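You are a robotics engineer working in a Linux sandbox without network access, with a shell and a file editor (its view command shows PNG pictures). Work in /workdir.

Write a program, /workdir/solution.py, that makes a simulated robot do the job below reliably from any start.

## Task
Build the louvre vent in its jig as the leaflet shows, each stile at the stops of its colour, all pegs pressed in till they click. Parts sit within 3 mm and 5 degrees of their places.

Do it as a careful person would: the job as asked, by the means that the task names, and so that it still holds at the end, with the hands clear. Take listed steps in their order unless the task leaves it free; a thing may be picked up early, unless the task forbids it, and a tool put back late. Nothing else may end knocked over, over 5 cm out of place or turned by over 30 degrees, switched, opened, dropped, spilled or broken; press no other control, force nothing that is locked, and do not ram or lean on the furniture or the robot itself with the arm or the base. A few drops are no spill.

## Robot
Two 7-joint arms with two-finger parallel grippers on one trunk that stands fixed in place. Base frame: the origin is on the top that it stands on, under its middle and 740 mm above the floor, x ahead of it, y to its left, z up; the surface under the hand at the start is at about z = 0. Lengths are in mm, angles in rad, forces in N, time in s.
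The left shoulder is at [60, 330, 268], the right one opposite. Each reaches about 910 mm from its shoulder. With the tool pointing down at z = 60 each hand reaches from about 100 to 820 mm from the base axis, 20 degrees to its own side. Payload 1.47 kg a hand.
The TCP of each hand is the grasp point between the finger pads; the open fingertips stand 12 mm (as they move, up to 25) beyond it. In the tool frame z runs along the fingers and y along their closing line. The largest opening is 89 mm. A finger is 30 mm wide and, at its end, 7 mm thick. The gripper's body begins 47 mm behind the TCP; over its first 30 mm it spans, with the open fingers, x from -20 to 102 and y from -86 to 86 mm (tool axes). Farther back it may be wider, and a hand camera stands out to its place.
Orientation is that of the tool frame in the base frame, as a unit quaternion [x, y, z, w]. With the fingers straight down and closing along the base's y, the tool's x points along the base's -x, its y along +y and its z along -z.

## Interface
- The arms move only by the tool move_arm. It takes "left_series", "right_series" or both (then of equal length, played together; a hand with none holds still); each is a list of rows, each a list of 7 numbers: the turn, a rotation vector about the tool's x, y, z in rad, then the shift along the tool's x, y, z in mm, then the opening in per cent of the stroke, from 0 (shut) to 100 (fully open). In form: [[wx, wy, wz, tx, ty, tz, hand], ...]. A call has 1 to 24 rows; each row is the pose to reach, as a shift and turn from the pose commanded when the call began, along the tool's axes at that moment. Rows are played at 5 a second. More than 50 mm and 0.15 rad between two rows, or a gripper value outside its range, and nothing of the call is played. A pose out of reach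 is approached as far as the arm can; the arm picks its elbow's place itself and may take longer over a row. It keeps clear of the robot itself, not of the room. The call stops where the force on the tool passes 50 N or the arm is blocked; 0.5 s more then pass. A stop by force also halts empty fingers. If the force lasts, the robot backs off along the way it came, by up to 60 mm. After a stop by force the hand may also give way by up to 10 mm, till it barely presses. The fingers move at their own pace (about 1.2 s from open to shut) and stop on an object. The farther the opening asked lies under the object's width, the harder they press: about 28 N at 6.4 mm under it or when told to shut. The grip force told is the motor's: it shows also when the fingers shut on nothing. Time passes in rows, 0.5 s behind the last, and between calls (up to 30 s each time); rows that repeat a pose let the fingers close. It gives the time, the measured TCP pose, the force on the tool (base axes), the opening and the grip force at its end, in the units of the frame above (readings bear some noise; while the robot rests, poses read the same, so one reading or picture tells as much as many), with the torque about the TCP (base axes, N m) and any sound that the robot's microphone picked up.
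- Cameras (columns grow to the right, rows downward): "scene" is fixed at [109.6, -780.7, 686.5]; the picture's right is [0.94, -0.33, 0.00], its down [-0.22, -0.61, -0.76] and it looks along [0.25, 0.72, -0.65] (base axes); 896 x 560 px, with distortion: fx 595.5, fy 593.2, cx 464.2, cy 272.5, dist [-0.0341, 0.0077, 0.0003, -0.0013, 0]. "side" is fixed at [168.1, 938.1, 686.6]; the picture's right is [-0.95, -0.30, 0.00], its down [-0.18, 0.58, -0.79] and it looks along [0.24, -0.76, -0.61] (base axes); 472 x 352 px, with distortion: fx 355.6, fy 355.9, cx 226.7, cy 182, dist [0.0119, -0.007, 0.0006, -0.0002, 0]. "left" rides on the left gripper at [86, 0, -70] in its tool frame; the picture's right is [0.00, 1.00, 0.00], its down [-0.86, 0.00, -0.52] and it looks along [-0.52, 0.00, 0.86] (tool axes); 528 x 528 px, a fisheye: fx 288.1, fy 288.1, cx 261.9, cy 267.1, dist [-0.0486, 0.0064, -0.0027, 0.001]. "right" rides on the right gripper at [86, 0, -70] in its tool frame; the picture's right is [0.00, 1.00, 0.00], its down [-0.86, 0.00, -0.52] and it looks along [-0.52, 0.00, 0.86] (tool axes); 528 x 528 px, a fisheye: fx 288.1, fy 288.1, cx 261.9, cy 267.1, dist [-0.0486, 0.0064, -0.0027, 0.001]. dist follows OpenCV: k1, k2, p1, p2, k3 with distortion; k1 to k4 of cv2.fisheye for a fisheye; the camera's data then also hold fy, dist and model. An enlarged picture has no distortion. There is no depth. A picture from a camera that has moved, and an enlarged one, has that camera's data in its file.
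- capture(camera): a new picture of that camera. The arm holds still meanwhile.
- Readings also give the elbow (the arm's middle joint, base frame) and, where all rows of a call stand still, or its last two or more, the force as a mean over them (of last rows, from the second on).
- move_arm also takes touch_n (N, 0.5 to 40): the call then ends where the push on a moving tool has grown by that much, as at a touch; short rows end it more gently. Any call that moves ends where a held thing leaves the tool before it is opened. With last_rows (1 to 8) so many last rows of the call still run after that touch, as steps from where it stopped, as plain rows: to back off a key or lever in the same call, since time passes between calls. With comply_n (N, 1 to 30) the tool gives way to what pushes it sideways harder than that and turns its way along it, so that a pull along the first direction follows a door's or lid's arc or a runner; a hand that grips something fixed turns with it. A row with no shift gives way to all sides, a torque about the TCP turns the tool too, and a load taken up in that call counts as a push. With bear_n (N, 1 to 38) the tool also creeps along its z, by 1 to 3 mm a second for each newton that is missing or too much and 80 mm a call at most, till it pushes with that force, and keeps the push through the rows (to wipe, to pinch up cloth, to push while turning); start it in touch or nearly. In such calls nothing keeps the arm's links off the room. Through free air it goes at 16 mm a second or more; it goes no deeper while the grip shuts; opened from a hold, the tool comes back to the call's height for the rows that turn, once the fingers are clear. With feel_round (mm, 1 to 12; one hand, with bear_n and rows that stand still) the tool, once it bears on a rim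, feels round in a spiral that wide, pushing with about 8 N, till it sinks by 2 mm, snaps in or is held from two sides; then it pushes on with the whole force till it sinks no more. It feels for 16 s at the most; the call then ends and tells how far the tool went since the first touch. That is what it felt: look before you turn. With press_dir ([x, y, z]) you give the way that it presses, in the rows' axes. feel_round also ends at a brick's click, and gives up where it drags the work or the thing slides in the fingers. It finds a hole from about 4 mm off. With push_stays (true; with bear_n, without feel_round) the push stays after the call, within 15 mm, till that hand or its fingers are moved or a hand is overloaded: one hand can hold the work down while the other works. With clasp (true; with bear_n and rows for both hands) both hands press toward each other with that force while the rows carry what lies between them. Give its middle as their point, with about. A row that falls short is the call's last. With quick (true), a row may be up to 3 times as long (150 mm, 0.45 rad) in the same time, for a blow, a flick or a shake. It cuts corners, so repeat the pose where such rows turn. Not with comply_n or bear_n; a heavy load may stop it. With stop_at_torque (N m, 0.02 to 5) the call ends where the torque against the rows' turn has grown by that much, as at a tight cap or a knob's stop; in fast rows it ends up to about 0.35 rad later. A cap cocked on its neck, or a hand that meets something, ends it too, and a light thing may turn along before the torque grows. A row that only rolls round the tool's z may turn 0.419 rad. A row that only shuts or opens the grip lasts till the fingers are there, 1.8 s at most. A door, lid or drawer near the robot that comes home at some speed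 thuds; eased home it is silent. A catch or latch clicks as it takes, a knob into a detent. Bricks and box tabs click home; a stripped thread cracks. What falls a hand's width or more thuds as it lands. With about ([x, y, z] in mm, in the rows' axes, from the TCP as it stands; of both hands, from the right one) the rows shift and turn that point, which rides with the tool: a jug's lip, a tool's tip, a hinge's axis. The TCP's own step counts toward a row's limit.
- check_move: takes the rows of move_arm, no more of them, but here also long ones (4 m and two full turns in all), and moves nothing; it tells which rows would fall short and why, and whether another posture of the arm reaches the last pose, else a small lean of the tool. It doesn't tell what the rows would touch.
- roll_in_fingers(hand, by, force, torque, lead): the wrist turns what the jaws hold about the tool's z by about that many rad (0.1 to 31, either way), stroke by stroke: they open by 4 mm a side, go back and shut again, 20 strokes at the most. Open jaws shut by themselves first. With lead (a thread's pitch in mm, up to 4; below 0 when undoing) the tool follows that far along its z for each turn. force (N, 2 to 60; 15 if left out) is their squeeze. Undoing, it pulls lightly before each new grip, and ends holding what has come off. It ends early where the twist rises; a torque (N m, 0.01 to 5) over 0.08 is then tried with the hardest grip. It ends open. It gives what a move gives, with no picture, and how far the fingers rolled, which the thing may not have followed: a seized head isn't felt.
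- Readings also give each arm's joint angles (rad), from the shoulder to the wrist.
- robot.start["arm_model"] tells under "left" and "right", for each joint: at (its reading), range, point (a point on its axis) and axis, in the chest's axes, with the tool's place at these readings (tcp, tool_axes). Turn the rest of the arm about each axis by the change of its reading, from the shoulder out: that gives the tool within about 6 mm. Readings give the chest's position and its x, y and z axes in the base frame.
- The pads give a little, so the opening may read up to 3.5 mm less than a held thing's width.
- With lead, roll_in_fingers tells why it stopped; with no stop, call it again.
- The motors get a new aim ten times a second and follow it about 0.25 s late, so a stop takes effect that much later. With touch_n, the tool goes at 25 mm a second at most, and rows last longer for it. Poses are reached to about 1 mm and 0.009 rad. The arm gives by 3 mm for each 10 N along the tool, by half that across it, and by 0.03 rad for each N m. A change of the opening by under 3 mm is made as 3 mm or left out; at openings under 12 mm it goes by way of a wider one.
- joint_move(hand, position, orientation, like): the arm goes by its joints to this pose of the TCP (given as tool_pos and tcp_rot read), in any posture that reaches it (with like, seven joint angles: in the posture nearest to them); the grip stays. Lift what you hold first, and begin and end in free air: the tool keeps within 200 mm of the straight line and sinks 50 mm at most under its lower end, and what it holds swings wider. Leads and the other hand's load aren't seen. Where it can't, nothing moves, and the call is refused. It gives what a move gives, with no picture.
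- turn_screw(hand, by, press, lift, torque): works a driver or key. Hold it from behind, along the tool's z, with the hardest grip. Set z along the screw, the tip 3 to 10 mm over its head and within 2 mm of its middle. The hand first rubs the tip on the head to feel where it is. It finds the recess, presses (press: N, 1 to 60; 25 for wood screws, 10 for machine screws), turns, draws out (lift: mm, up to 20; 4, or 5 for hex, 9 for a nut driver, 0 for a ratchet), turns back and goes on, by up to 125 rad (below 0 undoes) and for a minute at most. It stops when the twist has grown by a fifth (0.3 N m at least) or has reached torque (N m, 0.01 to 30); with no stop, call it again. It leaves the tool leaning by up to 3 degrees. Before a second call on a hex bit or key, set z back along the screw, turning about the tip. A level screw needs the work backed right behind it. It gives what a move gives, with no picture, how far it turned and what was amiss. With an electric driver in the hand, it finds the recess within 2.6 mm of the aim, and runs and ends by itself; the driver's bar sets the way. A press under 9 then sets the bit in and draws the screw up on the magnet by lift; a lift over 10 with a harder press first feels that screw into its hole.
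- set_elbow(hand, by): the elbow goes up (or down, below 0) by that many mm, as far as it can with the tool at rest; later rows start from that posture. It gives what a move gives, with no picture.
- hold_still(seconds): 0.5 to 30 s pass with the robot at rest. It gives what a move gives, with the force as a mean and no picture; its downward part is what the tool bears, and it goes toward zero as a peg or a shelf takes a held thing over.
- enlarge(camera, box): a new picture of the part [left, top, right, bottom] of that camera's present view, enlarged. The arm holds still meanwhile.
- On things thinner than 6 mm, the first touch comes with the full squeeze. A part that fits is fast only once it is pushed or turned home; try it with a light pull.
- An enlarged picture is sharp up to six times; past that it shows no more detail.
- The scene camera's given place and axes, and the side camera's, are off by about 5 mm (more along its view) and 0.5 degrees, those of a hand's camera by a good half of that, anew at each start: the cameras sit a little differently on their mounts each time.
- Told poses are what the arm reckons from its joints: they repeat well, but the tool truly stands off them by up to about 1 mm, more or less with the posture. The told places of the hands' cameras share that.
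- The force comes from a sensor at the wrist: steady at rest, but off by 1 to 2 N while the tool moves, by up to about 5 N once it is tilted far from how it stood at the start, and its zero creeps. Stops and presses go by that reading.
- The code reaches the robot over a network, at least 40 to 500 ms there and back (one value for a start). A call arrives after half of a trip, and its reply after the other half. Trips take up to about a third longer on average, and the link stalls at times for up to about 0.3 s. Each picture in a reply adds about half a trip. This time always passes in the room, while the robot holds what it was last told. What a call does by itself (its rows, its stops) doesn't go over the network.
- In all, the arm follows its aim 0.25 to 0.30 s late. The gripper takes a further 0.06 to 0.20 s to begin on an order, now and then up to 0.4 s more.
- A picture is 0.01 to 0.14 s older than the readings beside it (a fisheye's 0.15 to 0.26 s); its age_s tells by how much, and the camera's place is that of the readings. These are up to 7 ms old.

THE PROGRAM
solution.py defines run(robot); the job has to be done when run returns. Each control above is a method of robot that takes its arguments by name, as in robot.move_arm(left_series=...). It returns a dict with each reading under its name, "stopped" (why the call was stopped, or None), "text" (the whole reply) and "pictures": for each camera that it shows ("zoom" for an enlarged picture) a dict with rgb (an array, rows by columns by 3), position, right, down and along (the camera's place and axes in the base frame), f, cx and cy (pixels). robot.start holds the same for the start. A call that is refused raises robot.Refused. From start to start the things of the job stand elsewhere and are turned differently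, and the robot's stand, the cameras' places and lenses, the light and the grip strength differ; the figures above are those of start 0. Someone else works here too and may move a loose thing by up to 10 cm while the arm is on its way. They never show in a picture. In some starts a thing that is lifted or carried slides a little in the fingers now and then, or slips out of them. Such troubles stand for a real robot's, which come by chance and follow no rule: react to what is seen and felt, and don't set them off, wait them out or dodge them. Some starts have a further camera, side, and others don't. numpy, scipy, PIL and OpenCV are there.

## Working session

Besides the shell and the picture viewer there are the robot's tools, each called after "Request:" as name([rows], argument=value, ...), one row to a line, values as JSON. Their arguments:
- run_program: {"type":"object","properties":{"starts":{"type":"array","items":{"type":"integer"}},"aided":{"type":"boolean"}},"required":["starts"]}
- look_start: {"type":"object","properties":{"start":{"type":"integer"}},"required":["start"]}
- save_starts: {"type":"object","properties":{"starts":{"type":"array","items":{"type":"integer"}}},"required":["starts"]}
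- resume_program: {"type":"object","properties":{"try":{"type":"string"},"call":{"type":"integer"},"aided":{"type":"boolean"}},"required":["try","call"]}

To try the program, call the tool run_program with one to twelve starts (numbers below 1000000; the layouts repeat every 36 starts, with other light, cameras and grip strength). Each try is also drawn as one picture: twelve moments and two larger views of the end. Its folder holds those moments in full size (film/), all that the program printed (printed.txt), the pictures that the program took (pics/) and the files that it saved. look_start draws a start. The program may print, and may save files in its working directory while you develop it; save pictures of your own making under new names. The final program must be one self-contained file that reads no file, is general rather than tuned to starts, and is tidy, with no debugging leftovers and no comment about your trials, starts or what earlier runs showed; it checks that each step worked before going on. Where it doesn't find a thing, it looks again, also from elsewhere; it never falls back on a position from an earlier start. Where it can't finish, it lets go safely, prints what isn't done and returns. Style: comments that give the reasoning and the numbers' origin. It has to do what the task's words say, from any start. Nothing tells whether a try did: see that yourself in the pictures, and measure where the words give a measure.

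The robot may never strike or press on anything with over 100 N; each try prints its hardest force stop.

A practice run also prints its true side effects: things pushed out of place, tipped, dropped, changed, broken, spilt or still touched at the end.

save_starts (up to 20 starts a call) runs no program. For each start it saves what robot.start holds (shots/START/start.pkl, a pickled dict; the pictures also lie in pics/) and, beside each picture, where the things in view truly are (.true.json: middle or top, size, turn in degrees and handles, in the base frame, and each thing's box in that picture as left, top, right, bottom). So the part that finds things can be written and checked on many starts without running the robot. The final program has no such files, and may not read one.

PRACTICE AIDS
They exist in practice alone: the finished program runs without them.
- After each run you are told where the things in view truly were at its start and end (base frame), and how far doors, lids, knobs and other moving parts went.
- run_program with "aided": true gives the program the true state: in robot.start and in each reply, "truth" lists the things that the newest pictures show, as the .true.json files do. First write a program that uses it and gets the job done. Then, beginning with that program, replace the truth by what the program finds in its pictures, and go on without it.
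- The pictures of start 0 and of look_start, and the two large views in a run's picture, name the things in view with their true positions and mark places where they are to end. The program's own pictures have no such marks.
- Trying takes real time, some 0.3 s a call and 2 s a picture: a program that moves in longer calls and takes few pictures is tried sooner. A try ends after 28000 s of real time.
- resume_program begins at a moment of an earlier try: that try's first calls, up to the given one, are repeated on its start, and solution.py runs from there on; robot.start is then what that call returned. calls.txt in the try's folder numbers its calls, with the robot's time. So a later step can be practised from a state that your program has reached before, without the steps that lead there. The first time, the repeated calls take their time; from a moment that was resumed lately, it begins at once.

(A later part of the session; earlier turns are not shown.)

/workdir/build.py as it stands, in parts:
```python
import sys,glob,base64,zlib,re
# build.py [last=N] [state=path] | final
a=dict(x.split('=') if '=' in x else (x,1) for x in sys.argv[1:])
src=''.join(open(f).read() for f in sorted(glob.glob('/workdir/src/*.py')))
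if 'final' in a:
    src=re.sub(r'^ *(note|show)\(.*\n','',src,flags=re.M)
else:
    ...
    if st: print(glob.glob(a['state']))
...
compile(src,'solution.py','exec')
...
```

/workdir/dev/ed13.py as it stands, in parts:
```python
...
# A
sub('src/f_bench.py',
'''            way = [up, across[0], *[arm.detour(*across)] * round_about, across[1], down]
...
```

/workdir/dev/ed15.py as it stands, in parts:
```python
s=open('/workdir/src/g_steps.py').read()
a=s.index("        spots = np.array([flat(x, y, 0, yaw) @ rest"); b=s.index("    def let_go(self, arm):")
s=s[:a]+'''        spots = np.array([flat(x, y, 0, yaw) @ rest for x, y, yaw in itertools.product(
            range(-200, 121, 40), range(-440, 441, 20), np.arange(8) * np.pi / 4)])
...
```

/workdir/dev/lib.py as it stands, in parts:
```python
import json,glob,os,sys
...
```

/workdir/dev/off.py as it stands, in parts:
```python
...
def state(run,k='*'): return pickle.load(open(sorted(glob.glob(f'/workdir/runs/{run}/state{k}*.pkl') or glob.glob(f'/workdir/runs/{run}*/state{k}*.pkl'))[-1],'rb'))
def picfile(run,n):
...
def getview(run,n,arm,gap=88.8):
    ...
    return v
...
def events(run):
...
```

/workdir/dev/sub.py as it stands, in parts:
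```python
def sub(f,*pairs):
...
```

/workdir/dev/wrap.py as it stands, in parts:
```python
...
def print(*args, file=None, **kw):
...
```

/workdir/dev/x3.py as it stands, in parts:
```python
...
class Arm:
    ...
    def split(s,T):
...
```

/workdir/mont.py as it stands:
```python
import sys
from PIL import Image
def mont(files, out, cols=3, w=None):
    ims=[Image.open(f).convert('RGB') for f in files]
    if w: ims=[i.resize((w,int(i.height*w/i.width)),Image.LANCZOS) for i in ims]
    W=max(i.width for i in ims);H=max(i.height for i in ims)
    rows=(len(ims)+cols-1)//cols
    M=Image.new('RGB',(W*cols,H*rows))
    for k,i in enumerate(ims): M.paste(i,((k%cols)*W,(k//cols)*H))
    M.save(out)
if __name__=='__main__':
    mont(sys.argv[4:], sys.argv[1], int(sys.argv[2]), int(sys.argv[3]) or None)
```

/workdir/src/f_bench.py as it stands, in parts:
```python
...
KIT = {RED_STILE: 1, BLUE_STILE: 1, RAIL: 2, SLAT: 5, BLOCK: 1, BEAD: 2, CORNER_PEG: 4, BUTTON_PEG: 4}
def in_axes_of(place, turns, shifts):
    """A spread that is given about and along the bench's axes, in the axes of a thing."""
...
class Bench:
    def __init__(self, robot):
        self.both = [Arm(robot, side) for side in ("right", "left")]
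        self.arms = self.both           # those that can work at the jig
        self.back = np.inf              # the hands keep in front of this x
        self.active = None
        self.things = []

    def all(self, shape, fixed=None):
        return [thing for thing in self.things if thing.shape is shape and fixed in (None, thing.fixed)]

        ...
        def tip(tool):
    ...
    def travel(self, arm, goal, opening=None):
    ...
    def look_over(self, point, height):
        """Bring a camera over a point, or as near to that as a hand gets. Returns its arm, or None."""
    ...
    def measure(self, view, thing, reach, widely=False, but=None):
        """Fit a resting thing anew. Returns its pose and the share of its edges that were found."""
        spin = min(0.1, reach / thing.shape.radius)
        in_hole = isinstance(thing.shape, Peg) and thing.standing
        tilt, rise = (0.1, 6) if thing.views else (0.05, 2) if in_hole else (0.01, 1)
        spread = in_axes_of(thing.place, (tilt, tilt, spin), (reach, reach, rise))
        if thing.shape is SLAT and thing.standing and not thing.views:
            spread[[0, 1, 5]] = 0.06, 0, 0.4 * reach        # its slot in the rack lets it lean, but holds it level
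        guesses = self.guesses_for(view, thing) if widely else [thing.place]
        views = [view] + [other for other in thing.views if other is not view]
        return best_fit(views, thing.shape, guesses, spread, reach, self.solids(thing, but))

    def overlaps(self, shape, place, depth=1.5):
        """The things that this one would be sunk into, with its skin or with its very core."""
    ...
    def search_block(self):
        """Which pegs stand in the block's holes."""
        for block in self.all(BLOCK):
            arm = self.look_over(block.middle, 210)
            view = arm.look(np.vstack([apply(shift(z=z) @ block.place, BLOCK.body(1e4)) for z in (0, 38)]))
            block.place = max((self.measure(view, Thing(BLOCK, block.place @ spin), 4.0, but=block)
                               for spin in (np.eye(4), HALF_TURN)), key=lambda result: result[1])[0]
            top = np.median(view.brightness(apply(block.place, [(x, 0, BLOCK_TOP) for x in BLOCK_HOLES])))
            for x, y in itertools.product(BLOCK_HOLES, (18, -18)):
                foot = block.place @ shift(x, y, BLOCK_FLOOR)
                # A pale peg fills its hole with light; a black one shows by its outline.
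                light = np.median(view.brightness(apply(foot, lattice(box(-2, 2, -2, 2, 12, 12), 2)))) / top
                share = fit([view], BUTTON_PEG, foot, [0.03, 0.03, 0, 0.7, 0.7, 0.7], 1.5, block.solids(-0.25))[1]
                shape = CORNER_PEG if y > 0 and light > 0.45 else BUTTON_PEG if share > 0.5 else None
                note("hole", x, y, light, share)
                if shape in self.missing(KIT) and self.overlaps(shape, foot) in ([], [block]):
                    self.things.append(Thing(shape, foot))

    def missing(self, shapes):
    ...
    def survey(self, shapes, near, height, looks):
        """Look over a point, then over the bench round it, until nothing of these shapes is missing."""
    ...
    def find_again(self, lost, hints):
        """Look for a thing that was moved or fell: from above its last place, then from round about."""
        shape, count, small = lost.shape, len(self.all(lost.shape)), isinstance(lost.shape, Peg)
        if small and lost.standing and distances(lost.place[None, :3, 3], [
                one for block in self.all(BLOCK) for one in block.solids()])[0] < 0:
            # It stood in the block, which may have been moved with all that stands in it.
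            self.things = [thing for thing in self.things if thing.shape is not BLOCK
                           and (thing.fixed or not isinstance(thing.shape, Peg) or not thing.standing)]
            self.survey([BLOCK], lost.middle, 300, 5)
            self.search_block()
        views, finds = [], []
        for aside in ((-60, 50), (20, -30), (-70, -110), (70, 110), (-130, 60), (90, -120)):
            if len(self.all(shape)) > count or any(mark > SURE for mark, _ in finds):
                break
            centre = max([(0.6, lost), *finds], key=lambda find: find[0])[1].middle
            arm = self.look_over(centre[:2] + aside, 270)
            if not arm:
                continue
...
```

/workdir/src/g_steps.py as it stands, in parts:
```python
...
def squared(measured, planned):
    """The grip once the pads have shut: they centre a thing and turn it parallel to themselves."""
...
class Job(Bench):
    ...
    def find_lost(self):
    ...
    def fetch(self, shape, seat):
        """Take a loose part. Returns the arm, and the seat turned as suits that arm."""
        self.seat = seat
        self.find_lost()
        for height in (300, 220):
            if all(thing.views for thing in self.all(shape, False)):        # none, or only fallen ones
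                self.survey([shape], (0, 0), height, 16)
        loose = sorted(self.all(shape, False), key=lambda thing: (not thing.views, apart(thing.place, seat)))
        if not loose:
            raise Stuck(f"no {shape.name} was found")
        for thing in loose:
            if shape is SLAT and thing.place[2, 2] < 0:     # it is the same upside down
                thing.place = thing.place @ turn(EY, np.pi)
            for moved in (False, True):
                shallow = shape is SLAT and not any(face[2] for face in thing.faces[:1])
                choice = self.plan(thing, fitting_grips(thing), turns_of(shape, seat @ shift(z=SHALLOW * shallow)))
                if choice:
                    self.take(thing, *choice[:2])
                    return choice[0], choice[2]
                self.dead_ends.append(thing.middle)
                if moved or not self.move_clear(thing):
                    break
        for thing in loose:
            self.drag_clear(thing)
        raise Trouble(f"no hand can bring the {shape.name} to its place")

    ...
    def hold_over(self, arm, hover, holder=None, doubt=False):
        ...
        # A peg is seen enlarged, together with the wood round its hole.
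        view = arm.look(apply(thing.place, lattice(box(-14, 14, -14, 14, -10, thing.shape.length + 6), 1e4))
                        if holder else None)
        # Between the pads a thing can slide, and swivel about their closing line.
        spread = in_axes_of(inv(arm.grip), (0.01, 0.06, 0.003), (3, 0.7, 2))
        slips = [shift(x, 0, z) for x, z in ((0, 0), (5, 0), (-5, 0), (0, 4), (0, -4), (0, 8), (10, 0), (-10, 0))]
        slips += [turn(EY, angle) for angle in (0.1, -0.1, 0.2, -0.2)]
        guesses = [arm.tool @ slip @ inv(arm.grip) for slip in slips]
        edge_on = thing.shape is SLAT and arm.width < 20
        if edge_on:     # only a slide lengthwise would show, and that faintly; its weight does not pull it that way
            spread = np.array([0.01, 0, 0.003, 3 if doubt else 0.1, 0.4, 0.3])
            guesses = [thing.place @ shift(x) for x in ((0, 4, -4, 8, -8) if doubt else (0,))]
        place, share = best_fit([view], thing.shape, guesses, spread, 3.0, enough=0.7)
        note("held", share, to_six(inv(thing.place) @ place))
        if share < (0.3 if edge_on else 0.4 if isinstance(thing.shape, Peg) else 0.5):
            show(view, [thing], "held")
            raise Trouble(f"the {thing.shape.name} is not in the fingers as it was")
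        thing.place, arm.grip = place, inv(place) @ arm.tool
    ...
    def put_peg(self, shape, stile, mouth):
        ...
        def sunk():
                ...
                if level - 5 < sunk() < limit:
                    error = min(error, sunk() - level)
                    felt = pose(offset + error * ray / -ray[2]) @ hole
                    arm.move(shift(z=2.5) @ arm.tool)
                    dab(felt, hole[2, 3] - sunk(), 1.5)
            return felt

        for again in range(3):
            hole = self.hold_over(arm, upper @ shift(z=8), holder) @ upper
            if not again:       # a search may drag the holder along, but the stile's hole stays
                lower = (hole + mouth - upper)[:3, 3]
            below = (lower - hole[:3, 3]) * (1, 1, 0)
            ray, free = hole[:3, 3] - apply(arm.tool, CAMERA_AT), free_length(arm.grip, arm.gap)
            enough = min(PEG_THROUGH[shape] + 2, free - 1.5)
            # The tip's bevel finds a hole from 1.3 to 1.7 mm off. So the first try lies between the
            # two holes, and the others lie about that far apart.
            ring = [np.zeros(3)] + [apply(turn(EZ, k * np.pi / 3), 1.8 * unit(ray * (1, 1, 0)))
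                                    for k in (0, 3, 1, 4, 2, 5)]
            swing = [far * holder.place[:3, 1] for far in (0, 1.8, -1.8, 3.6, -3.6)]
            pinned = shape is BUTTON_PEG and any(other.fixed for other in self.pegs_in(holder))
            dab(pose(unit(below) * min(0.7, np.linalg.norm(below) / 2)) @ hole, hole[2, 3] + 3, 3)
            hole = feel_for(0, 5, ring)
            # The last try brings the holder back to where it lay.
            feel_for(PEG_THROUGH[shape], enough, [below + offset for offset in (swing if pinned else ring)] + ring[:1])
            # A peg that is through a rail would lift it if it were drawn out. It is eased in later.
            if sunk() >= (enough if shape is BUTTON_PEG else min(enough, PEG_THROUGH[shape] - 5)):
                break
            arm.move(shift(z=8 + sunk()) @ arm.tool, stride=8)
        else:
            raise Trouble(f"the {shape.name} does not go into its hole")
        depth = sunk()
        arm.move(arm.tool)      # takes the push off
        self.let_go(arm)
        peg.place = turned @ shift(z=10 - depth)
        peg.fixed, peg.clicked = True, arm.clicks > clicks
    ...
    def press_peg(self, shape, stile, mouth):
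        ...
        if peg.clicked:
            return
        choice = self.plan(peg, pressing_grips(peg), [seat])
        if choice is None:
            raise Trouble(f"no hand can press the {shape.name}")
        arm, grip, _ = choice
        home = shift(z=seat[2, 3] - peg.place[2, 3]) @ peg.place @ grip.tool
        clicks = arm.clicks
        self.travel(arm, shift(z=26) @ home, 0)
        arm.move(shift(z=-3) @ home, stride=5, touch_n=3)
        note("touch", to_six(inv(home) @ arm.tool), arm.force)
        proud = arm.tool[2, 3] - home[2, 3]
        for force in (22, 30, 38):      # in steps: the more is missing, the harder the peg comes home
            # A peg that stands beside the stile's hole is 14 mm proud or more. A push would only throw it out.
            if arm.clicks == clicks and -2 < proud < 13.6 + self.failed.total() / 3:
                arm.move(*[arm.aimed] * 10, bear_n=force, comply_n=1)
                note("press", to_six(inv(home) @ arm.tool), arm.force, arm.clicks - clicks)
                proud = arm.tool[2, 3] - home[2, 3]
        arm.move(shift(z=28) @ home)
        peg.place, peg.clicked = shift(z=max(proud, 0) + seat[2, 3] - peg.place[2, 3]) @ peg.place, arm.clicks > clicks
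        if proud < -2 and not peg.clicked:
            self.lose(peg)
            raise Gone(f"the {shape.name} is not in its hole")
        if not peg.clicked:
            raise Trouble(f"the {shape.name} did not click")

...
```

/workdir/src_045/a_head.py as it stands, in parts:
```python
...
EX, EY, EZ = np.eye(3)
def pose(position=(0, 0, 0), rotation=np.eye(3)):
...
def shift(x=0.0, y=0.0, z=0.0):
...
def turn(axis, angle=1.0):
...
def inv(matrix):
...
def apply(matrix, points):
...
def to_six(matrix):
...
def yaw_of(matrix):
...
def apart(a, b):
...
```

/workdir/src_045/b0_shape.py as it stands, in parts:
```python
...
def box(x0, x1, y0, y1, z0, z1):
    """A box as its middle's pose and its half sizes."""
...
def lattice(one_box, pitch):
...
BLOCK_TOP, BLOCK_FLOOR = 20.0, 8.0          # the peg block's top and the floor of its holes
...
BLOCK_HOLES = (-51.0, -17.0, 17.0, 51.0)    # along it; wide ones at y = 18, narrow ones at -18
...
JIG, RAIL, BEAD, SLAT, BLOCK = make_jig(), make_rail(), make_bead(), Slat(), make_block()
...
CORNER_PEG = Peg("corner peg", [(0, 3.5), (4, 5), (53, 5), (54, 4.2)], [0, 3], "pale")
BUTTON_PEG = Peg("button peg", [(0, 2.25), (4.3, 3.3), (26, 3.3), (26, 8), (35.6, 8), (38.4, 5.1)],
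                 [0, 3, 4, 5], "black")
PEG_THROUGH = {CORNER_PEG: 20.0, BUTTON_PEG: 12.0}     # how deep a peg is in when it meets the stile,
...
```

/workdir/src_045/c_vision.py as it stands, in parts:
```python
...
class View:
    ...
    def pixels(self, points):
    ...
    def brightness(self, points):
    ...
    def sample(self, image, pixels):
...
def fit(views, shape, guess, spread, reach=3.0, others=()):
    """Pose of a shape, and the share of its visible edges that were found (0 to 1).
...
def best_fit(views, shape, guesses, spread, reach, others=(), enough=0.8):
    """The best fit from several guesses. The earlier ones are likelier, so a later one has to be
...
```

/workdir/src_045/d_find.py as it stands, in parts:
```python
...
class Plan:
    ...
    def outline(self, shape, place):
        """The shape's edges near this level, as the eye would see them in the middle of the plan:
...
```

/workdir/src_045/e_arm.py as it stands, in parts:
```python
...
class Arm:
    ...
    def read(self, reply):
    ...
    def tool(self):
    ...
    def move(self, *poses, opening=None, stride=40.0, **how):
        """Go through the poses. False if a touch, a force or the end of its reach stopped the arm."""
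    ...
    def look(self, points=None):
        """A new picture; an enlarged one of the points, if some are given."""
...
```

```bash
cd /workdir/dev && cat > s4.py <<'E'
from off import *
runs=sys.argv[1:]
out=[]
for d in sorted(sum((glob.glob(f'/workdir/runs/{r}_start*') for r in runs),[])):
    run=os.path.basename(d)
    try: ev=[e for e in events(run) if e[2] is CORNER_PEG]
    except Exception as e: continue
    for a,b,c in zip(ev,ev[1:],ev[2:]):
        if (a[1],b[1],c[1])!=('confirm','confirm','held') or abs(c[4][2,2])<0.9: continue
        arm,grip=c[3],c[4]
        try: vg=getview(run,b[0],arm,20); vh=getview(run,c[0],arm,10)
        except Exception as e: continue
        # the peg upright at the grasp
        est=vg.tool@inv(grip); up=pose((*(est@shift(z=43))[:2,3],BLOCK_FLOOR))@turn(EZ,yaw_of(est))
        up,sh0=best_fit([vg],CORNER_PEG,[up@shift(x,y) for x,y in itertools.product((0,1.5,-1.5),repeat=2)],[0.003,0.003,0,1,1,0.5],1.0)
        g=squared(inv(up)@vg.tool,grip)
        slips=[shift(x,0,z) for x,z in ((0,0),(5,0),(-5,0),(0,4),(0,-4),(0,8),(10,0),(-10,0))]
        res=[]
        for sw,more in ((0.008,[]),(0.06,[turn(EY,t) for t in (0.1,-0.1,0.2,-0.2)])):
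            p,sh=best_fit([vh],CORNER_PEG,[vh.tool@s@inv(g) for s in slips+more],in_axes_of(inv(g),(0.01,sw,0.003),(3,0.7,2)),3.0,enough=0.7)
            e=to_six(inv(vh.tool)@p@g); tip=inv(vh.tool)[:3,:3]@(p[:3,3]-(vh.tool@inv(g))[:3,3])
            res+=[sh,np.degrees(e[1]),tip[0],tip[2]]
        out.append(res); print(run,c[0],'%.2f | tight %.2f %5.1f %5.1f %5.1f | wide %.2f %5.1f %5.1f %5.1f'%(sh0,*res),flush=True)
E
(timeout 560 python3 s4.py 043 046 > /tmp/s4a.txt 2>&1 &) ; timeout 560 python3 s4.py 040 049 > /tmp/s4b.txt 2>&1; sleep 5; cat /tmp/s4a.txt /tmp/s4b.txt | wc -l;  cat /tmp/s4a.txt /tmp/s4b.txt | awk '{d=$12>0?$12:-$12; if (d>1.3 || $11-$6>0.04 || $6<0.55) print}' | cut -c1-110
```

```text
103
```

```bash
cd /workdir/dev && head -5 /tmp/s4a.txt; cat /tmp/s4a.txt /tmp/s4b.txt | python3 -c "
import sys,re,numpy as np
R=[]
for l in sys.stdin:
    w=l.split()
    if len(w)!=15: print('?',l[:100]); continue
    r=[float(x) for x in w[5:9]+w[11:15]]; R.append(r)
    if abs(r[5])>1.3 or r[4]-r[0]>0.04 or r[0]<0.55: print(l.rstrip())
R=np.array(R); print(len(R), R.mean(0).round(2), R.std(0).round(2))"
```

```text
043_start119 389 0.60 | tight 0.80   0.3  -0.4   0.7 | wide 0.88   1.0  -0.7   1.5
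043_start119 410 0.58 | tight 0.74  -0.2  -0.5   0.9 | wide 0.74   0.0  -0.7   1.2
043_start119 431 0.61 | tight 0.77   0.3  -0.2   0.6 | wide 0.81   0.6  -0.3   0.9
043_start119 450 0.60 | tight 0.68   0.2  -0.7   0.7 | wide 0.73   0.8  -1.1   1.4
043_start127 439 0.54 | tight 0.74  -0.4  -0.4   0.3 | wide 0.75  -1.1   0.1  -0.7
043_start119 389 0.60 | tight 0.80   0.3  -0.4   0.7 | wide 0.88   1.0  -0.7   1.5
043_start119 431 0.61 | tight 0.77   0.3  -0.2   0.6 | wide 0.81   0.6  -0.3   0.9
043_start119 450 0.60 | tight 0.68   0.2  -0.7   0.7 | wide 0.73   0.8  -1.1   1.4
043_start127 483 0.62 | tight 0.64   0.2   0.6  -0.2 | wide 0.71   1.0   0.2   0.6
043_start74 535 0.54 | tight 0.69   0.9  -1.3   2.1 | wide 0.72   1.4  -1.8   2.9
043_start76 475 0.55 | tight 0.72   0.8   0.2   0.7 | wide 0.78   2.0  -0.8   2.5
043_start78 532 0.55 | tight 0.76   1.0  -1.4   2.6 | wide 0.78   1.6  -1.8   3.5
043_start81 450 0.53 | tight 0.70   0.6  -1.2   1.6 | wide 0.75   1.4  -1.9   3.0
043_start82 539 0.56 | tight 0.71  -0.3  -0.6   0.3 | wide 0.81   1.2  -2.1   2.8
043_start82 579 0.53 | tight 0.73  -0.4  -0.8   0.4 | wide 0.79  -1.3  -0.3  -0.4
046_start21 459 0.52 | tight 0.66  -0.2  -0.1  -0.0 | wide 0.76   1.9  -2.4   3.8
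040_start47 406 0.56 | tight 0.77   0.6  -0.2   0.7 | wide 0.84   1.0  -0.2   1.0
040_start47 461 0.54 | tight 0.72   0.4   0.9  -0.1 | wide 0.75   1.7   0.5   0.9
040_start47 480 0.58 | tight 0.67   0.3  -0.7   1.4 | wide 0.73   0.6  -0.9   1.8
040_start52 457 0.51 | tight 0.66  -0.0  -0.2   0.2 | wide 0.72   0.4  -0.7   1.0
040_start75 456 0.56 | tight 0.70   0.2  -1.2   1.7 | wide 0.75   1.1  -2.0   3.2
049_start21 463 0.52 | tight 0.67  -0.3  -0.0   0.4 | wide 0.70   1.9  -2.2   4.2
103 [ 0.72 -0.02 -0.44  0.44  0.73  0.17 -0.59  0.71] [0.04 0.36 0.53 0.63 0.05 0.79 0.73 1.16]
```

```bash
cd /workdir && for f in runs/0[1-4]*_start*/notes.txt; do grep -q "===== 3 find the parts" $f && awk '/===== 3 /{p=1} /===== 4 /{p=0} p&&/\] hole .* 18 /{printf "%s ",$5} END{print FILENAME}' $f; done | awk 'NF==5{m=$1; for(i=2;i<=4;i++) if($i<m) m=$i; print m,$0}' | sort -n | head -14 | cut -c1-80; echo; grep -c . /dev/null; for f in runs/0[3-4]*_start*/notes.txt; do awk '/===== 3 /{p=1} /===== 4 /{p=0} !p&&/\] hole .* 18 /{printf "%s ",$5; n++} END{if(n)print FILENAME}' $f; done | cut -c1-140 | head -20
```

```text
0.44 0.63 0.63 0.60 0.44 runs/038_start52/notes.txt
0.45 0.61 0.64 0.55 0.45 runs/037_start52/notes.txt
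0.52 0.73 0.77 0.73 0.52 runs/040_start83/notes.txt
0.53 0.53 0.58 0.77 0.65 runs/033_start43/notes.txt
0.53 0.53 0.60 0.76 0.66 runs/040_start80/notes.txt
0.54 0.54 0.59 0.74 0.62 runs/037_start73/notes.txt
0.54 0.54 0.60 0.80 1.19 runs/040_start77/notes.txt
0.54 0.54 0.62 0.80 0.68 runs/033_start40/notes.txt
0.56 0.56 0.60 0.78 1.47 runs/046_start21/notes.txt
0.56 0.56 0.62 0.81 0.68 runs/040_start84/notes.txt
0.56 0.56 0.62 0.83 0.69 runs/030_start40/notes.txt
0.56 0.65 0.74 0.73 0.56 runs/030_start47/notes.txt
0.56 0.67 0.73 0.72 0.56 runs/043_start119/notes.txt
0.56 0.67 0.75 0.75 0.56 runs/037_start47/notes.txt

0
0.32 0.27 0.27 0.26 runs/040_start91/notes.txt
0.35 0.30 0.74 0.54 runs/048_start21/notes.txt
0.30 0.28 0.44 0.49 0.30 0.28 0.45 0.52 0.28 0.26 0.43 0.48 0.28 0.28 0.44 0.49 0.29 0.29 0.43 0.49 0.28 0.28 0.44 0.50 0.31 0.29 0.43 0.49 
```

```bash
cd /workdir/dev && cat > s5.py <<'E'
from off import *
def blockviews():
    for d in sorted(glob.glob('/workdir/runs/0[34]*_start*')):
        run=os.path.basename(d)
        if not os.path.exists(d+'/notes.txt'): continue
        H={}
        for l in open(d+'/notes.txt'):
            m=re.match(r'\[(\d+)\] hole (\S+) 18 (\S+)',l)
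            if m: H.setdefault(int(m[1]),[]).append(float(m[3]))
        for n,v in H.items(): yield run,d,n,v
if __name__=='__main__':
    ims=[]
    for run,d,n,v in blockviews():
        if (run,n) in (('049_start21',573),('048_start21',589)) or run in ('037_start52','040_start83','033_start43','040_start91'):
            f=picfile(run,n); print(run,n,v,f); ims.append(f)
    os.system('cd /workdir; python3 mont.py /tmp/m.png 4 380 '+' '.join(ims))
E
python3 s5.py
```

```text
033_start43 103 [0.53, 0.58, 0.77, 0.65] /workdir/runs/033_start43/pics/123_zoom.png
037_start52 190 [0.61, 0.64, 0.55, 0.45] /workdir/runs/037_start52/pics/215_zoom.png
040_start83 86 [0.73, 0.77, 0.73, 0.52] /workdir/runs/040_start83/pics/102_zoom.png
040_start91 86 [0.58, 0.61, 0.74, 0.66] /workdir/runs/040_start91/pics/103_zoom.png
040_start91 1037 [0.32, 0.27, 0.27, 0.26] /workdir/runs/040_start91/pics/1100_zoom.png
048_start21 589 [0.35, 0.3, 0.74, 0.54] /workdir/runs/048_start21/pics/705_zoom.png
049_start21 573 [0.3, 0.28, 0.44, 0.49] /workdir/runs/049_start21/pics/627_zoom.png
```

View /tmp/m.png

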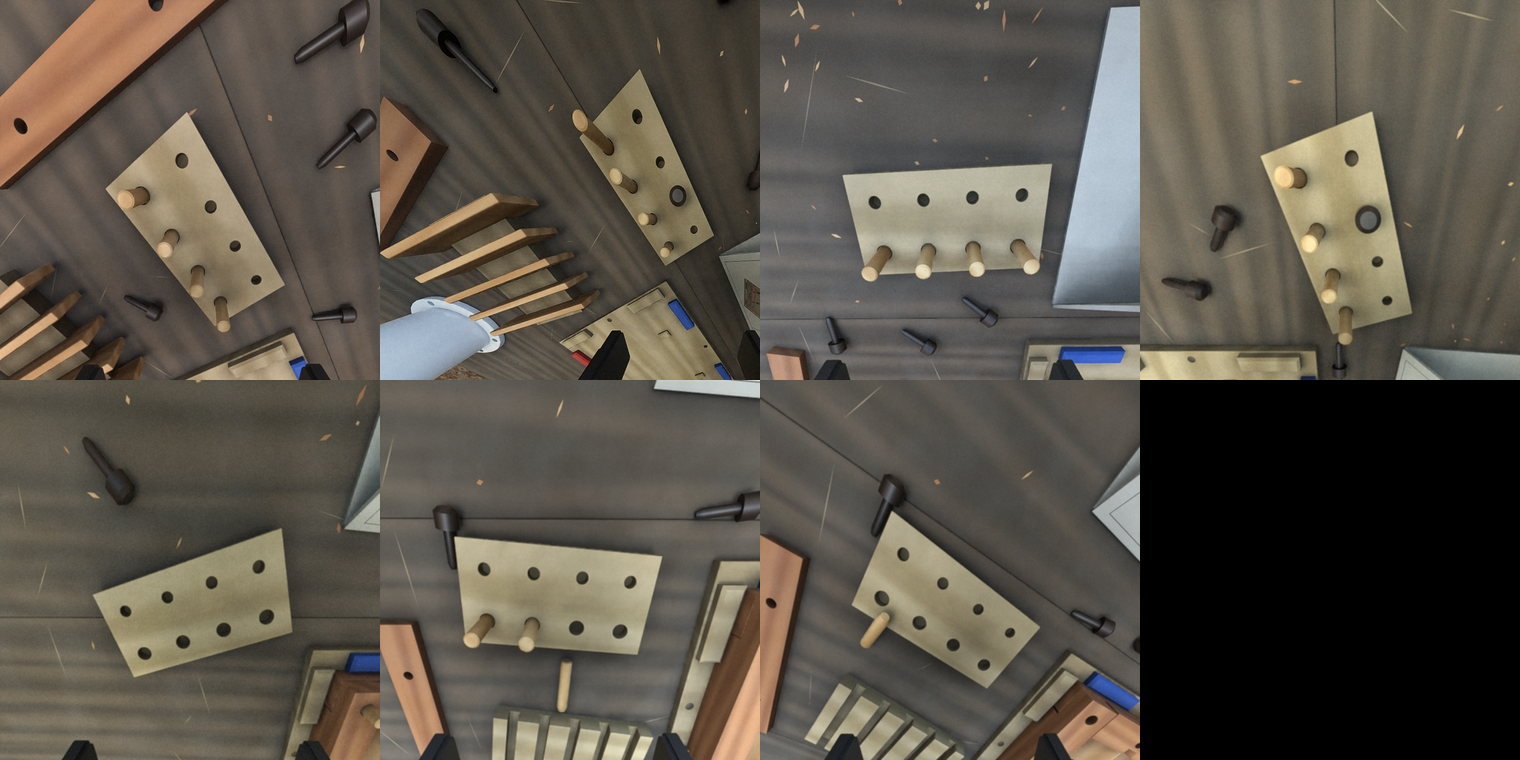

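```bash
cd /workdir/dev && sed -n 1,62p ../src/c_vision.py; cat > s6.py <<'E'
from s5 import *
P=[];A=[]
def feats(v,block,x,y):
    top=apply(block,[(a,0,BLOCK_TOP) for a in BLOCK_HOLES]); foot=block@shift(x,y,BLOCK_FLOOR)
    def col(p): return np.log(v.sample(v.rgb,v.pixels(p))+2)
    t=np.median(col(top),0); m=np.median(col(apply(foot,lattice(box(-2,2,-2,2,12,12),2))),0)-t
    s=col(apply(foot,lattice(box(-2,2,-2,2,12,54),2)))-t; e=np.median(col(apply(foot,lattice(box(-2,2,-2,2,54,54),2))),0)-t
    return np.exp(m.mean()), m[0]-m[1], m[0]-m[2], np.median(s[:,0]-s[:,1]), np.median(s[:,0]-s[:,2]), np.exp(e.mean()), e[0]-e[1], e[0]-e[2]
for run,d,n,vals in blockviews():
    try: st=state(run,'04')
    except IndexError: st=state(run,'15') if run.startswith('048') else state(run,'13') if run.startswith('049') else None
    if st is None: continue
    side=next(l for l in open(d+'/log.txt') if l.startswith(f'{n} ')).split("'")[3]
    arm={a['side']:a for a in st['arms']}[side]; v=getview(run,n,arm)
    block=next((t['place'] for name,t in st['things'] if name=='peg block'),None)
    if block is None: continue
    first=n<=st['n'] and st['k']==4
    if not first:
        block,sh=fit([v],BLOCK,block,[0,0,0.1,4,4,0.5],5.0)
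        for x in BLOCK_HOLES: print(run,n,x,round(sh,2),np.round(feats(v,block,x,18),2))
        continue
    for x in BLOCK_HOLES:
        P.append(feats(v,block,x,18))
        if not any(name=='button peg' and apart(t['place'],block@shift(x,-18,8))<5 for name,t in st['things']): A.append(feats(v,block,x,-18))
np.set_printoptions(precision=2,suppress=True)
print(len(P)); print(np.percentile(P,[0,2,50],axis=0)); print(len(A)); print(np.percentile(A,[50,98,100],axis=0))
E
python3 s6.py 2>&1 | cut -c1-120 | awk 'NR<=24 || NR>36'
```

```text
# ---------------------------------------------------------------------------------------------
# Measuring: a shape's edges are drawn into a picture and pulled onto the edges seen there
# ---------------------------------------------------------------------------------------------

class View:
    """A picture from a hand camera, with the camera's pose put right by its calibration."""

    def __init__(self, picture, world, mount, blockers, tint):
        self.rgb = np.asarray(picture["rgb"], np.float32)
        # Edges are sought in a log-like scale, so that they count alike in light and in shade.
        self.log = np.log(self.rgb + 25)
        axes = np.array([picture["right"], picture["down"], picture["along"]], float).T
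        left, _, right = np.linalg.svd(axes)
        self.told = pose(picture["position"], left @ right)
        self.frame = world @ self.told @ mount
        self.focal = np.array([picture["f"], picture.get("fy") or picture["f"]], float)
        self.centre = np.array([picture["cx"], picture["cy"]], float)
        self.fisheye = picture["dist"] if picture.get("model") == "fisheye" else None
        self.blockers, self.tint = list(blockers), tint

    @property
    def eye(self):
        return self.frame[:3, 3]

    def bend(self, angle):
        return angle * np.polyval([*self.fisheye[::-1], 1], angle ** 2)

    def project(self, local):
        """Pixels of points given in the camera's own frame."""
        if self.fisheye is None:
            plane = local[..., :2] / np.maximum(local[..., 2:], 1e-3)
        else:
            off = np.maximum(np.hypot(local[..., 0], local[..., 1]), 1e-9)
            angle = np.minimum(np.arctan2(off, local[..., 2]), 1.5)
            plane = local[..., :2] * (self.bend(angle) / off)[..., None]
        return plane * self.focal + self.centre

    def pixels(self, points):
        return self.project(apply(inv(self.frame), points))

    def inside(self, pixels, margin=3):
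        height, width = self.rgb.shape[:2]
        within = ((pixels >= margin) & (pixels < (width - margin, height - margin))).all(-1)
        if self.fisheye is not None:
            within &= np.linalg.norm((pixels - self.centre) / self.focal, axis=-1) < FISHEYE_RIM
        return within

    def sees(self, points):
        """Which points lie in the picture and are not behind the robot's own hand."""
        return self.inside(self.pixels(points)) & ~hidden(points, self.eye, self.blockers)

    def brightness(self, points):
        return self.sample(self.rgb, self.pixels(points)).mean(-1)

    def sample(self, image, pixels):
        grid = pixels.reshape(len(pixels), -1, 2).astype(np.float32)
        values = cv2.remap(image, grid, None, cv2.INTER_LINEAR, borderMode=cv2.BORDER_REPLICATE)
        return values.reshape(*pixels.shape[:-1], -1)


def hidden(points, eye, boxes):
040_start91 1037 -51.0 0.92 [ 0.33 -0.04 -0.07 -0.01 -0.05  0.96 -0.   -0.04]
040_start91 1037 -17.0 0.92 [ 0.28 -0.02 -0.13 -0.01 -0.05  0.94  0.01 -0.02]
040_start91 1037 17.0 0.92 [ 0.29 -0.1  -0.25 -0.01 -0.03  1.12 -0.01 -0.03]
040_start91 1037 51.0 0.92 [ 0.28 -0.   -0.06  0.01  0.01  0.79  0.01 -0.11]
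048_start21 589 -51.0 0.8 [ 0.36 -0.03 -0.13 -0.03 -0.1   1.09 -0.02 -0.09]
048_start21 589 -17.0 0.8 [ 0.31 -0.01 -0.07 -0.02 -0.05  0.87 -0.01 -0.04]
048_start21 589 17.0 0.8 [ 0.74  0.07  0.11  0.05  0.09  1.3   0.01 -0.02]
048_start21 589 51.0 0.8 [0.53 0.16 0.32 0.11 0.23 1.25 0.08 0.13]
049_start21 573 -51.0 0.95 [ 0.32 -0.04 -0.11 -0.03 -0.1   0.63 -0.04 -0.22]
049_start21 573 -17.0 0.95 [ 0.3  -0.04 -0.11 -0.01 -0.05  0.89  0.   -0.03]
049_start21 573 17.0 0.95 [ 0.45 -0.01 -0.09 -0.   -0.03  1.04  0.   -0.01]
049_start21 573 51.0 0.95 [ 0.5  -0.03 -0.12  0.   -0.02  1.26 -0.   -0.03]
049_start21 592 -51.0 0.95 [ 0.31 -0.02 -0.08 -0.04 -0.1   0.64 -0.05 -0.21]
049_start21 592 -17.0 0.95 [ 0.29  0.   -0.08 -0.02 -0.05  0.9  -0.02 -0.04]
049_start21 592 17.0 0.95 [ 0.46 -0.02 -0.11 -0.01 -0.03  1.03 -0.   -0.02]
049_start21 592 51.0 0.95 [ 0.53 -0.05 -0.11 -0.01 -0.02  1.26 -0.02 -0.03]
049_start21 611 -51.0 0.95 [ 0.3  -0.   -0.07 -0.04 -0.11  0.63 -0.04 -0.21]
049_start21 611 -17.0 0.95 [ 0.28 -0.02 -0.04 -0.02 -0.06  0.89 -0.01 -0.02]
049_start21 611 17.0 0.95 [ 0.44 -0.03 -0.09 -0.01 -0.04  1.04  0.   -0.01]
049_start21 611 51.0 0.95 [ 0.49 -0.01 -0.1  -0.01 -0.02  1.24 -0.01 -0.03]
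049_start21 630 -51.0 0.94 [ 0.29 -0.04 -0.12 -0.03 -0.1   0.63 -0.03 -0.2 ]
049_start21 630 -17.0 0.94 [ 0.29 -0.04 -0.09 -0.02 -0.05  0.88 -0.01 -0.03]
049_start21 630 17.0 0.94 [ 0.45 -0.03 -0.09 -0.01 -0.03  1.03 -0.   -0.01]
049_start21 630 51.0 0.94 [ 0.5  -0.03 -0.1  -0.01 -0.02  1.25 -0.01 -0.03]
049_start21 706 -51.0 0.94 [ 0.31 -0.01 -0.05 -0.03 -0.09  0.63 -0.04 -0.21]
049_start21 706 -17.0 0.94 [ 0.29 -0.01 -0.05 -0.01 -0.04  0.89 -0.01 -0.04]
049_start21 706 17.0 0.94 [ 0.43 -0.02 -0.09 -0.   -0.03  1.01  0.   -0.02]
049_start21 706 51.0 0.94 [ 0.49 -0.03 -0.1  -0.   -0.01  1.22 -0.01 -0.02]
252
[[ 0.43 -0.   -0.06 -0.03 -0.03  1.07 -0.04 -0.05]
 [ 0.54  0.03  0.02  0.01 -0.02  1.18  0.   -0.03]
 [ 0.71  0.09  0.17  0.08  0.14  1.37  0.03  0.04]]
240
[[ 0.32  0.02  0.02 -0.01 -0.04  1.09 -0.01 -0.05]
 [ 0.52  0.1   0.21  0.05  0.08  1.33  0.02  0.04]
 [ 0.58  0.13  0.3   0.09  0.18  1.37  0.05  0.11]]
```

```bash
cd /workdir/dev && python3 - <<'E'
s=open('s6.py').read()
a=s.index("    return np.exp"); b=s.index("for run,d,n,vals")
s=s[:a]+'''    ang=np.arange(16)*np.pi/8; out=[np.exp(m.mean())]
    for r in (7.5,9):
        ring=v.brightness(apply(foot,np.c_[r*np.cos(ang),r*np.sin(ang),12+0*ang]))
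        mouth=v.brightness(apply(foot,lattice(box(-2,2,-2,2,12,12),2)))
        out+=[np.median(mouth)/np.median(ring), np.median(mouth)/np.percentile(ring,20)]
    return out
'''+s[b:]
s=s.replace("for x in BLOCK_HOLES: print(run,n,x,round(sh,2),np.round(feats(v,block,x,18),2))","for x in BLOCK_HOLES:\n            (P if run[:3]=='048' and x>0 else B).append(feats(v,block,x,18))")
s=s.replace("P=[];","P=[];B=[];")+"\nprint(len(B)); print(np.percentile(B,[50,98,100],axis=0))\n"
open('s6.py','w').write(s)
E
python3 s6.py 2>&1 | cut -c1-120
```

```text
254
[[0.43 0.49 0.64 0.44 0.47]
 [0.53 0.54 0.67 0.5  0.53]
 [0.71 0.74 0.83 0.72 0.79]]
240
[[0.32 0.27 0.29 0.27 0.29]
 [0.52 0.4  0.44 0.41 0.45]
 [0.58 0.42 0.45 0.42 0.47]]
38
[[0.32 0.29 0.31 0.3  0.32]
 [0.52 0.41 0.46 0.42 0.47]
 [0.53 0.43 0.47 0.42 0.48]]
```

```bash
cd /workdir && grep -h "\] hole .* -18 " runs/0[34]*_start*/notes.txt | awk '{print $6}' | sort -n | tail -32 | tr '\n' ' '; cat > /tmp/e2.py <<'E'
import sys; sys.path.insert(0,'dev')
from sub import sub
sub('src/f_bench.py',
'''        self.things = []

''','''        self.things = []
        self.missed = []                # where a peg seemed to stand in the block, but could not be taken

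''',
'''        tilt, rise = (0.1, 6) if thing.views else (0.05, 2) if in_hole else (0.01, 1)
''','''        lean = 0.05 if thing.shape is BUTTON_PEG else 0.003     # a corner peg stands plumb on its broad tip
        tilt, rise = (0.1, 6) if thing.views else (lean, 2) if in_hole else (0.01, 1)
''',
'''            arm = self.look_over(block.middle, 210)
            view = arm.look(np.vstack''','''            arm = self.look_over(block.middle, 210)
            if not arm:
                continue
            view = arm.look(np.vstack''',
'''            top = np.median(view.brightness(apply(block.place, [(x, 0, BLOCK_TOP) for x in BLOCK_HOLES])))
''','''            mouth = lattice(box(-2, 2, -2, 2, 12, 12), 2)
            rim = [apply(turn(EZ, k * np.pi / 8), (7.5, 0, 12)) for k in range(16)]
''',
'''                # A pale peg fills its hole with light; a black one shows by its outline.
                light = np.median(view.brightness(apply(foot, lattice(box(-2, 2, -2, 2, 12, 12), 2)))) / top
''','''                # An empty hole is less than half as bright as the shady side of its rim. A pale peg
                # fills it with light; a black one shows by its outline.
                light = (np.median(view.brightness(apply(foot, mouth)))
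                         / np.percentile(view.brightness(apply(foot, rim)), 20))
''',
'''y > 0 and light > 0.45 else''','''y > 0 and light > 0.55 else''',
'''                if shape in self.missing(KIT) and self.overlaps(shape, foot) in ([], [block]):
''','''                if (shape in self.missing(KIT) and self.overlaps(shape, foot) in ([], [block])
                        and sum(apart(foot, place) < 4 for place in self.missed) < 3):
''',
'''            self.survey([BLOCK], lost.middle, 300, 5)
''','''            self.missed.append(lost.place)
            self.survey([BLOCK], lost.middle, 300, 5)
''')
sub('src/g_steps.py',
'''        self.find_lost()
        for height in (300, 220):
''','''        self.find_lost()
        if isinstance(shape, Peg) and not self.all(shape, False):
            self.search_block()
        for height in (300, 220):
''',
'''        edge_on = thing.shape is SLAT and arm.width < 20
''','''        if thing.shape is CORNER_PEG and arm.taken_from[2, 2] > 0.9 and not doubt:
            # It hangs plumb, as it stood. That is better known than the picture could tell.
            spread = in_axes_of(inv(arm.grip), (0.01, 0.008, 0.003), (3, 0.7, 2))
        edge_on = thing.shape is SLAT and arm.width < 20
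''',
'''upper @ shift(z=8), holder) @ upper''','''upper @ shift(z=8), holder, doubt=again > 0) @ upper''',
'''            # A peg that is through a rail would lift it if it were drawn out. It is eased in later.
            if sunk() >= (enough if shape is BUTTON_PEG else min(enough, PEG_THROUGH[shape] - 5)):
''','''            # A peg that sticks in a rail would lift it if it were drawn out. Let go, it stands up and slides on.
            if sunk() >= (enough if shape is BUTTON_PEG else 8):
''',
'''        self.travel(arm, shift(z=26) @ home, 0)
''','''        clear = shift(z=max(26, peg.place[2, 3] - seat[2, 3] + 10)) @ home
        self.travel(arm, clear, 0)
''',
'''        arm.move(shift(z=28) @ home)
''','''        arm.move(clear)
''')
E
python3 /tmp/e2.py; cd dev; sed -i 's/for sw,more in ((0.008,\[\]),/for sw,more in ((0.008,[turn(EY,t) for t in (0.1,-0.1,0.2,-0.2)]),/' s4.py; (timeout 560 python3 s4.py 043 046 > /tmp/s4a.txt 2>&1 &) ; timeout 560 python3 s4.py 040 049 > /tmp/s4b.txt 2>&1; sleep 15; cat /tmp/s4a.txt /tmp/s4b.txt | python3 -c "
import sys,re,numpy as np
R=[]
for l in sys.stdin:
    w=l.split()
    if len(w)!=15: print('?',l[:100]); continue
    r=[float(x) for x in w[5:9]+w[11:15]]; R.append(r)
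    if abs(r[1])>1.3 or r[0]<0.6: print(l.rstrip())
R=np.array(R); print(len(R), R.mean(0).round(2), R.std(0).round(2))"
```

```text
0.15 0.15 0.15 0.15 0.15 0.16 0.16 0.16 0.16 0.16 0.16 0.16 0.16 0.17 0.17 0.17 0.17 0.17 0.19 0.20 0.81 0.83 0.83 0.83 0.84 0.86 0.86 0.86 0.86 0.92 0.95 0.95 103 [ 0.72 -0.02 -0.44  0.44  0.73  0.17 -0.59  0.71] [0.04 0.36 0.53 0.63 0.05 0.79 0.73 1.16]
```

```bash
cd /workdir && python3 build.py 'state=runs/046_start21/state13*' tilt=6 last=21
```

```text
['runs/046_start21/state13_409.pkl']
```

Request:
resume_program(try="046_start21", call=409, aided=true)

```text
start 21: the program ran to its end; ended at 779 s after 146 calls; force stops 0; side effects: none; picture: runs/050_start21/film.png
truly, at the start (base frame, mm): red-marked stile middle [355.0, -149.0, 20.0], turned -2.0 degrees; lapped rail middle [420.0, -289.0, 20.0], turned 100.0 degrees; cover bead middle [294.0, 465.0, 6.0], turned 0.0 degrees; blue-marked stile middle [325.0, -206.0, 20.0], turned 0.0 degrees; lapped rail middle [446.0, -379.0, 20.0], turned 79.0 degrees; cover bead middle [189.0, 564.0, 6.0], turned 2.0 degrees; louvre slat middle [262.0, 388.0, 30.0], turned 67.0 degrees; louvre slat middle [258.0, 359.0, 30.0], turned 67.0 degrees; louvre slat middle [253.0, 329.0, 30.0], turned 67.0 degrees; louvre slat middle [248.0, 300.0, 30.0], turned 67.0 degrees; louvre slat middle [244.0, 270.0, 30.0], turned 67.0 degrees; corner peg middle [399.0, 386.0, 35.0], turned -94.0 degrees; button peg middle [452.0, 408.0, 6.0], turned 127.0 degrees; corner peg middle [397.0, 352.0, 35.0], turned -94.0 degrees; button peg middle [603.0, 318.0, 6.0], turned -53.0 degrees; corner peg middle [394.0, 318.0, 35.0], turned -94.0 degrees
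truly, at the end (base frame, mm): red-marked stile middle [224.0, 65.0, 32.0], turned -90.0 degrees; lapped rail middle [315.0, -52.0, 32.0], turned 90.0 degrees; cover bead middle [294.0, 465.0, 6.0], turned 0.0 degrees; blue-marked stile middle [406.0, 66.0, 32.0], turned -90.0 degrees; lapped rail middle [314.0, 182.0, 32.0], turned 90.0 degrees; cover bead middle [189.0, 564.0, 6.0], turned 2.0 degrees; louvre slat middle [314.0, -7.0, 33.0], turned 90.0 degrees; louvre slat middle [314.0, 29.0, 33.0], turned 90.0 degrees; louvre slat middle [316.0, 65.0, 33.0], turned 90.0 degrees; louvre slat middle [315.0, 101.0, 33.0], turned 90.0 degrees; louvre slat middle [315.0, 137.0, 33.0], turned 90.0 degrees; corner peg middle [405.0, 183.0, 43.0], turned -147.0 degrees; button peg middle [452.0, 408.0, 6.0], turned 127.0 degrees; corner peg middle [223.0, 182.0, 43.0], turned -104.0 degrees; button peg middle [603.0, 318.0, 6.0], turned -53.0 degrees; corner peg middle [406.0, -51.0, 43.0], turned -146.0 degrees
[555] end 21 cover bead 260s cpu 18s
```

```bash
cd /workdir && grep -v "cand\|true-est\|take <\|holder" runs/050_start21/notes.txt | cut -c1-130 | head -80
```

```text
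[409] ===== 13 corner peg 0s
[413] still rail 0.88 <[ 0.  0. -0.] [ 0.9  0.2 -0. ]> <[0.3 0.  0. ] [ 0.9 -0.4 -1.1]>
[428] confirm corner peg left 0.53 <[-0. -0.  0.] [-0.3  0.2 -2.1]>
[430] confirm corner peg left 0.55 <[-0.  -0.1 -0. ] [0.5 0.1 0.3]>
[437] held 0.70 <[ 0.3 -0.3 -0. ] [-0.6 -0.7  1.5]>
[437] TILTED -6.00
[439] in 39.59 <[-0.1 -0.2  0.1] [  0.6   0.7 -16.2]> [ 0.1  0.9 -0.6] [-0.21  0.5   0.  ]
[442] in 39.59 <[ 0.2  0.1 -0.1] [ -0.1  -1.2 -15.5]> [-0.5  1.1  0. ] [ 0.71 -0.98  3.82]
[445] in 39.59 <[ 0.2  0.1 -0.1] [ -0.2  -0.1 -13.2]> [0.  0.8 0. ] [0.03 0.2  4.54]
[449] ===== 14 corner peg 64s
[453] still rail 0.79 <[-0.   0.  -0.2] [-0.1  0.3  0. ]> <[0.3 0.  0. ] [ 0.9 -0.4 -1.1]>
[460] confirm corner peg left 0.53 <[-0. -0. -0.] [-0.8  0.4 -2.2]>
[462] confirm corner peg left 0.60 <[-0. -0.  0.] [0.2 0.1 0.3]>
[469] held 0.70 <[ 0.5 -0.1 -0. ] [-0.7 -0.5  2. ]>
[469] TILTED 6.00
[471] in 38.04 <[-0.2 -0.2 -0.1] [  0.8  -0.1 -14.9]> [ 0.4  0.7 -0.7] [-0.3   0.14  0.  ]
[475] ===== 15 corner peg 101s
[480] still rail 0.74 <[ 0.  -0.  -0.1] [ 1.7 -0.4  0. ]> <[  0.6  -0.2 180. ] [ 0.2  0.  -1.5]>
[486] confirm corner peg left 0.52 <[-0.  -0.1 -0. ] [-0.6  0.3 -1.3]>
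[488] confirm corner peg left 0.54 <[-0. -0.  0.] [0.3 0.2 0. ]>
[494] held 0.70 <[-0.2 -0.9  0. ] [-0.1  0.6  0.8]>
[494] TILTED -6.00
[496] in 40.31 <[-0.1  0.1 -0.3] [  0.1  -0.1 -13.2]> [-0.5  1.3  0.6] [-0.05  0.18  0.  ]
[500] ===== 16 corner peg 137s
[504] still rail 0.64 <[-0. -0. -0.] [ 0.9 -0.7 -0. ]> <[  0.6  -0.2 180. ] [ 0.2  0.  -1.5]>
[510] confirm corner peg left 0.52 <[-0.  -0.1 -0. ] [-0.   0.7 -2.1]>
[512] confirm corner peg left 0.64 <[ 0. -0. -0.] [-0.4  0.   1.7]>
[518] held 0.66 <[ 0.5 -0.3 -0. ] [-0.8  0.4  0.7]>
[518] TILTED 6.00
[520] in 39.10 <[-0.1  0.   0. ] [  0.2  -0.8 -10. ]> [ 0.1  0.7 -0.3] [ 0.03 -0.1   0.  ]
[524] ===== 17 corner peg 181s
[530] touch <[-0.1  0.2 -0. ] [  0.4   0.5 -10.5]> [ 0.   1.  -0.1]
[531] press <[0.2 0.7 0.1] [ 2.  -0.2  1. ]> [-1.4  3.1 20.7] 1
[532] ===== 18 corner peg 200s
[537] touch <[0.2 0.1 0.1] [  0.5   0.5 -10.6]> [ 0.1  1.1 -0.2]
[538] press <[0.3 0.2 0.1] [ 0.8 -0.   0.4]> [-1.2  2.8 20.5] 1
[539] ===== 19 corner peg 220s
[545] touch <[-0.   0.1  0.2] [  0.1   0.9 -11. ]> [ 0.   1.2 -0.1]
[546] press <[0.1 0.2 0.3] [ 2.   1.7 -0.2]> [-1.1  2.4 21.4] 1
[547] ===== 20 corner peg 240s
[553] touch <[-0.2  0.1 -0.1] [  0.7   0.2 -10.3]> [0.1 1.3 0. ]
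[554] press <[-0.   0.4 -0. ] [2.8 1.5 1.1]> [-1.1  2.8 20.2] 1
[555] !! end 21 cover bead 260s cpu 18s
```

```bash
cd /workdir && python3 build.py final && python3 dev/lint.py; python3 build.py; rm -rf src_051; cp -r src src_051
```

```text
2506 lines; longest 120 over 125: 0 over 120: 0
324 # The two halves are of one piece: no edge runs between them.
870 """The pose that part of the way (0 to 1) from start to end."""
918 # Rows count from the last aim, which is not told. It is known as long as moves run
1247 """The pictures from the start, then new ones from high up, near and far from each shoulder."""
1352 """Poses near a resting thing's own to start fits from, since a fit may catch a wrong edge."""
```

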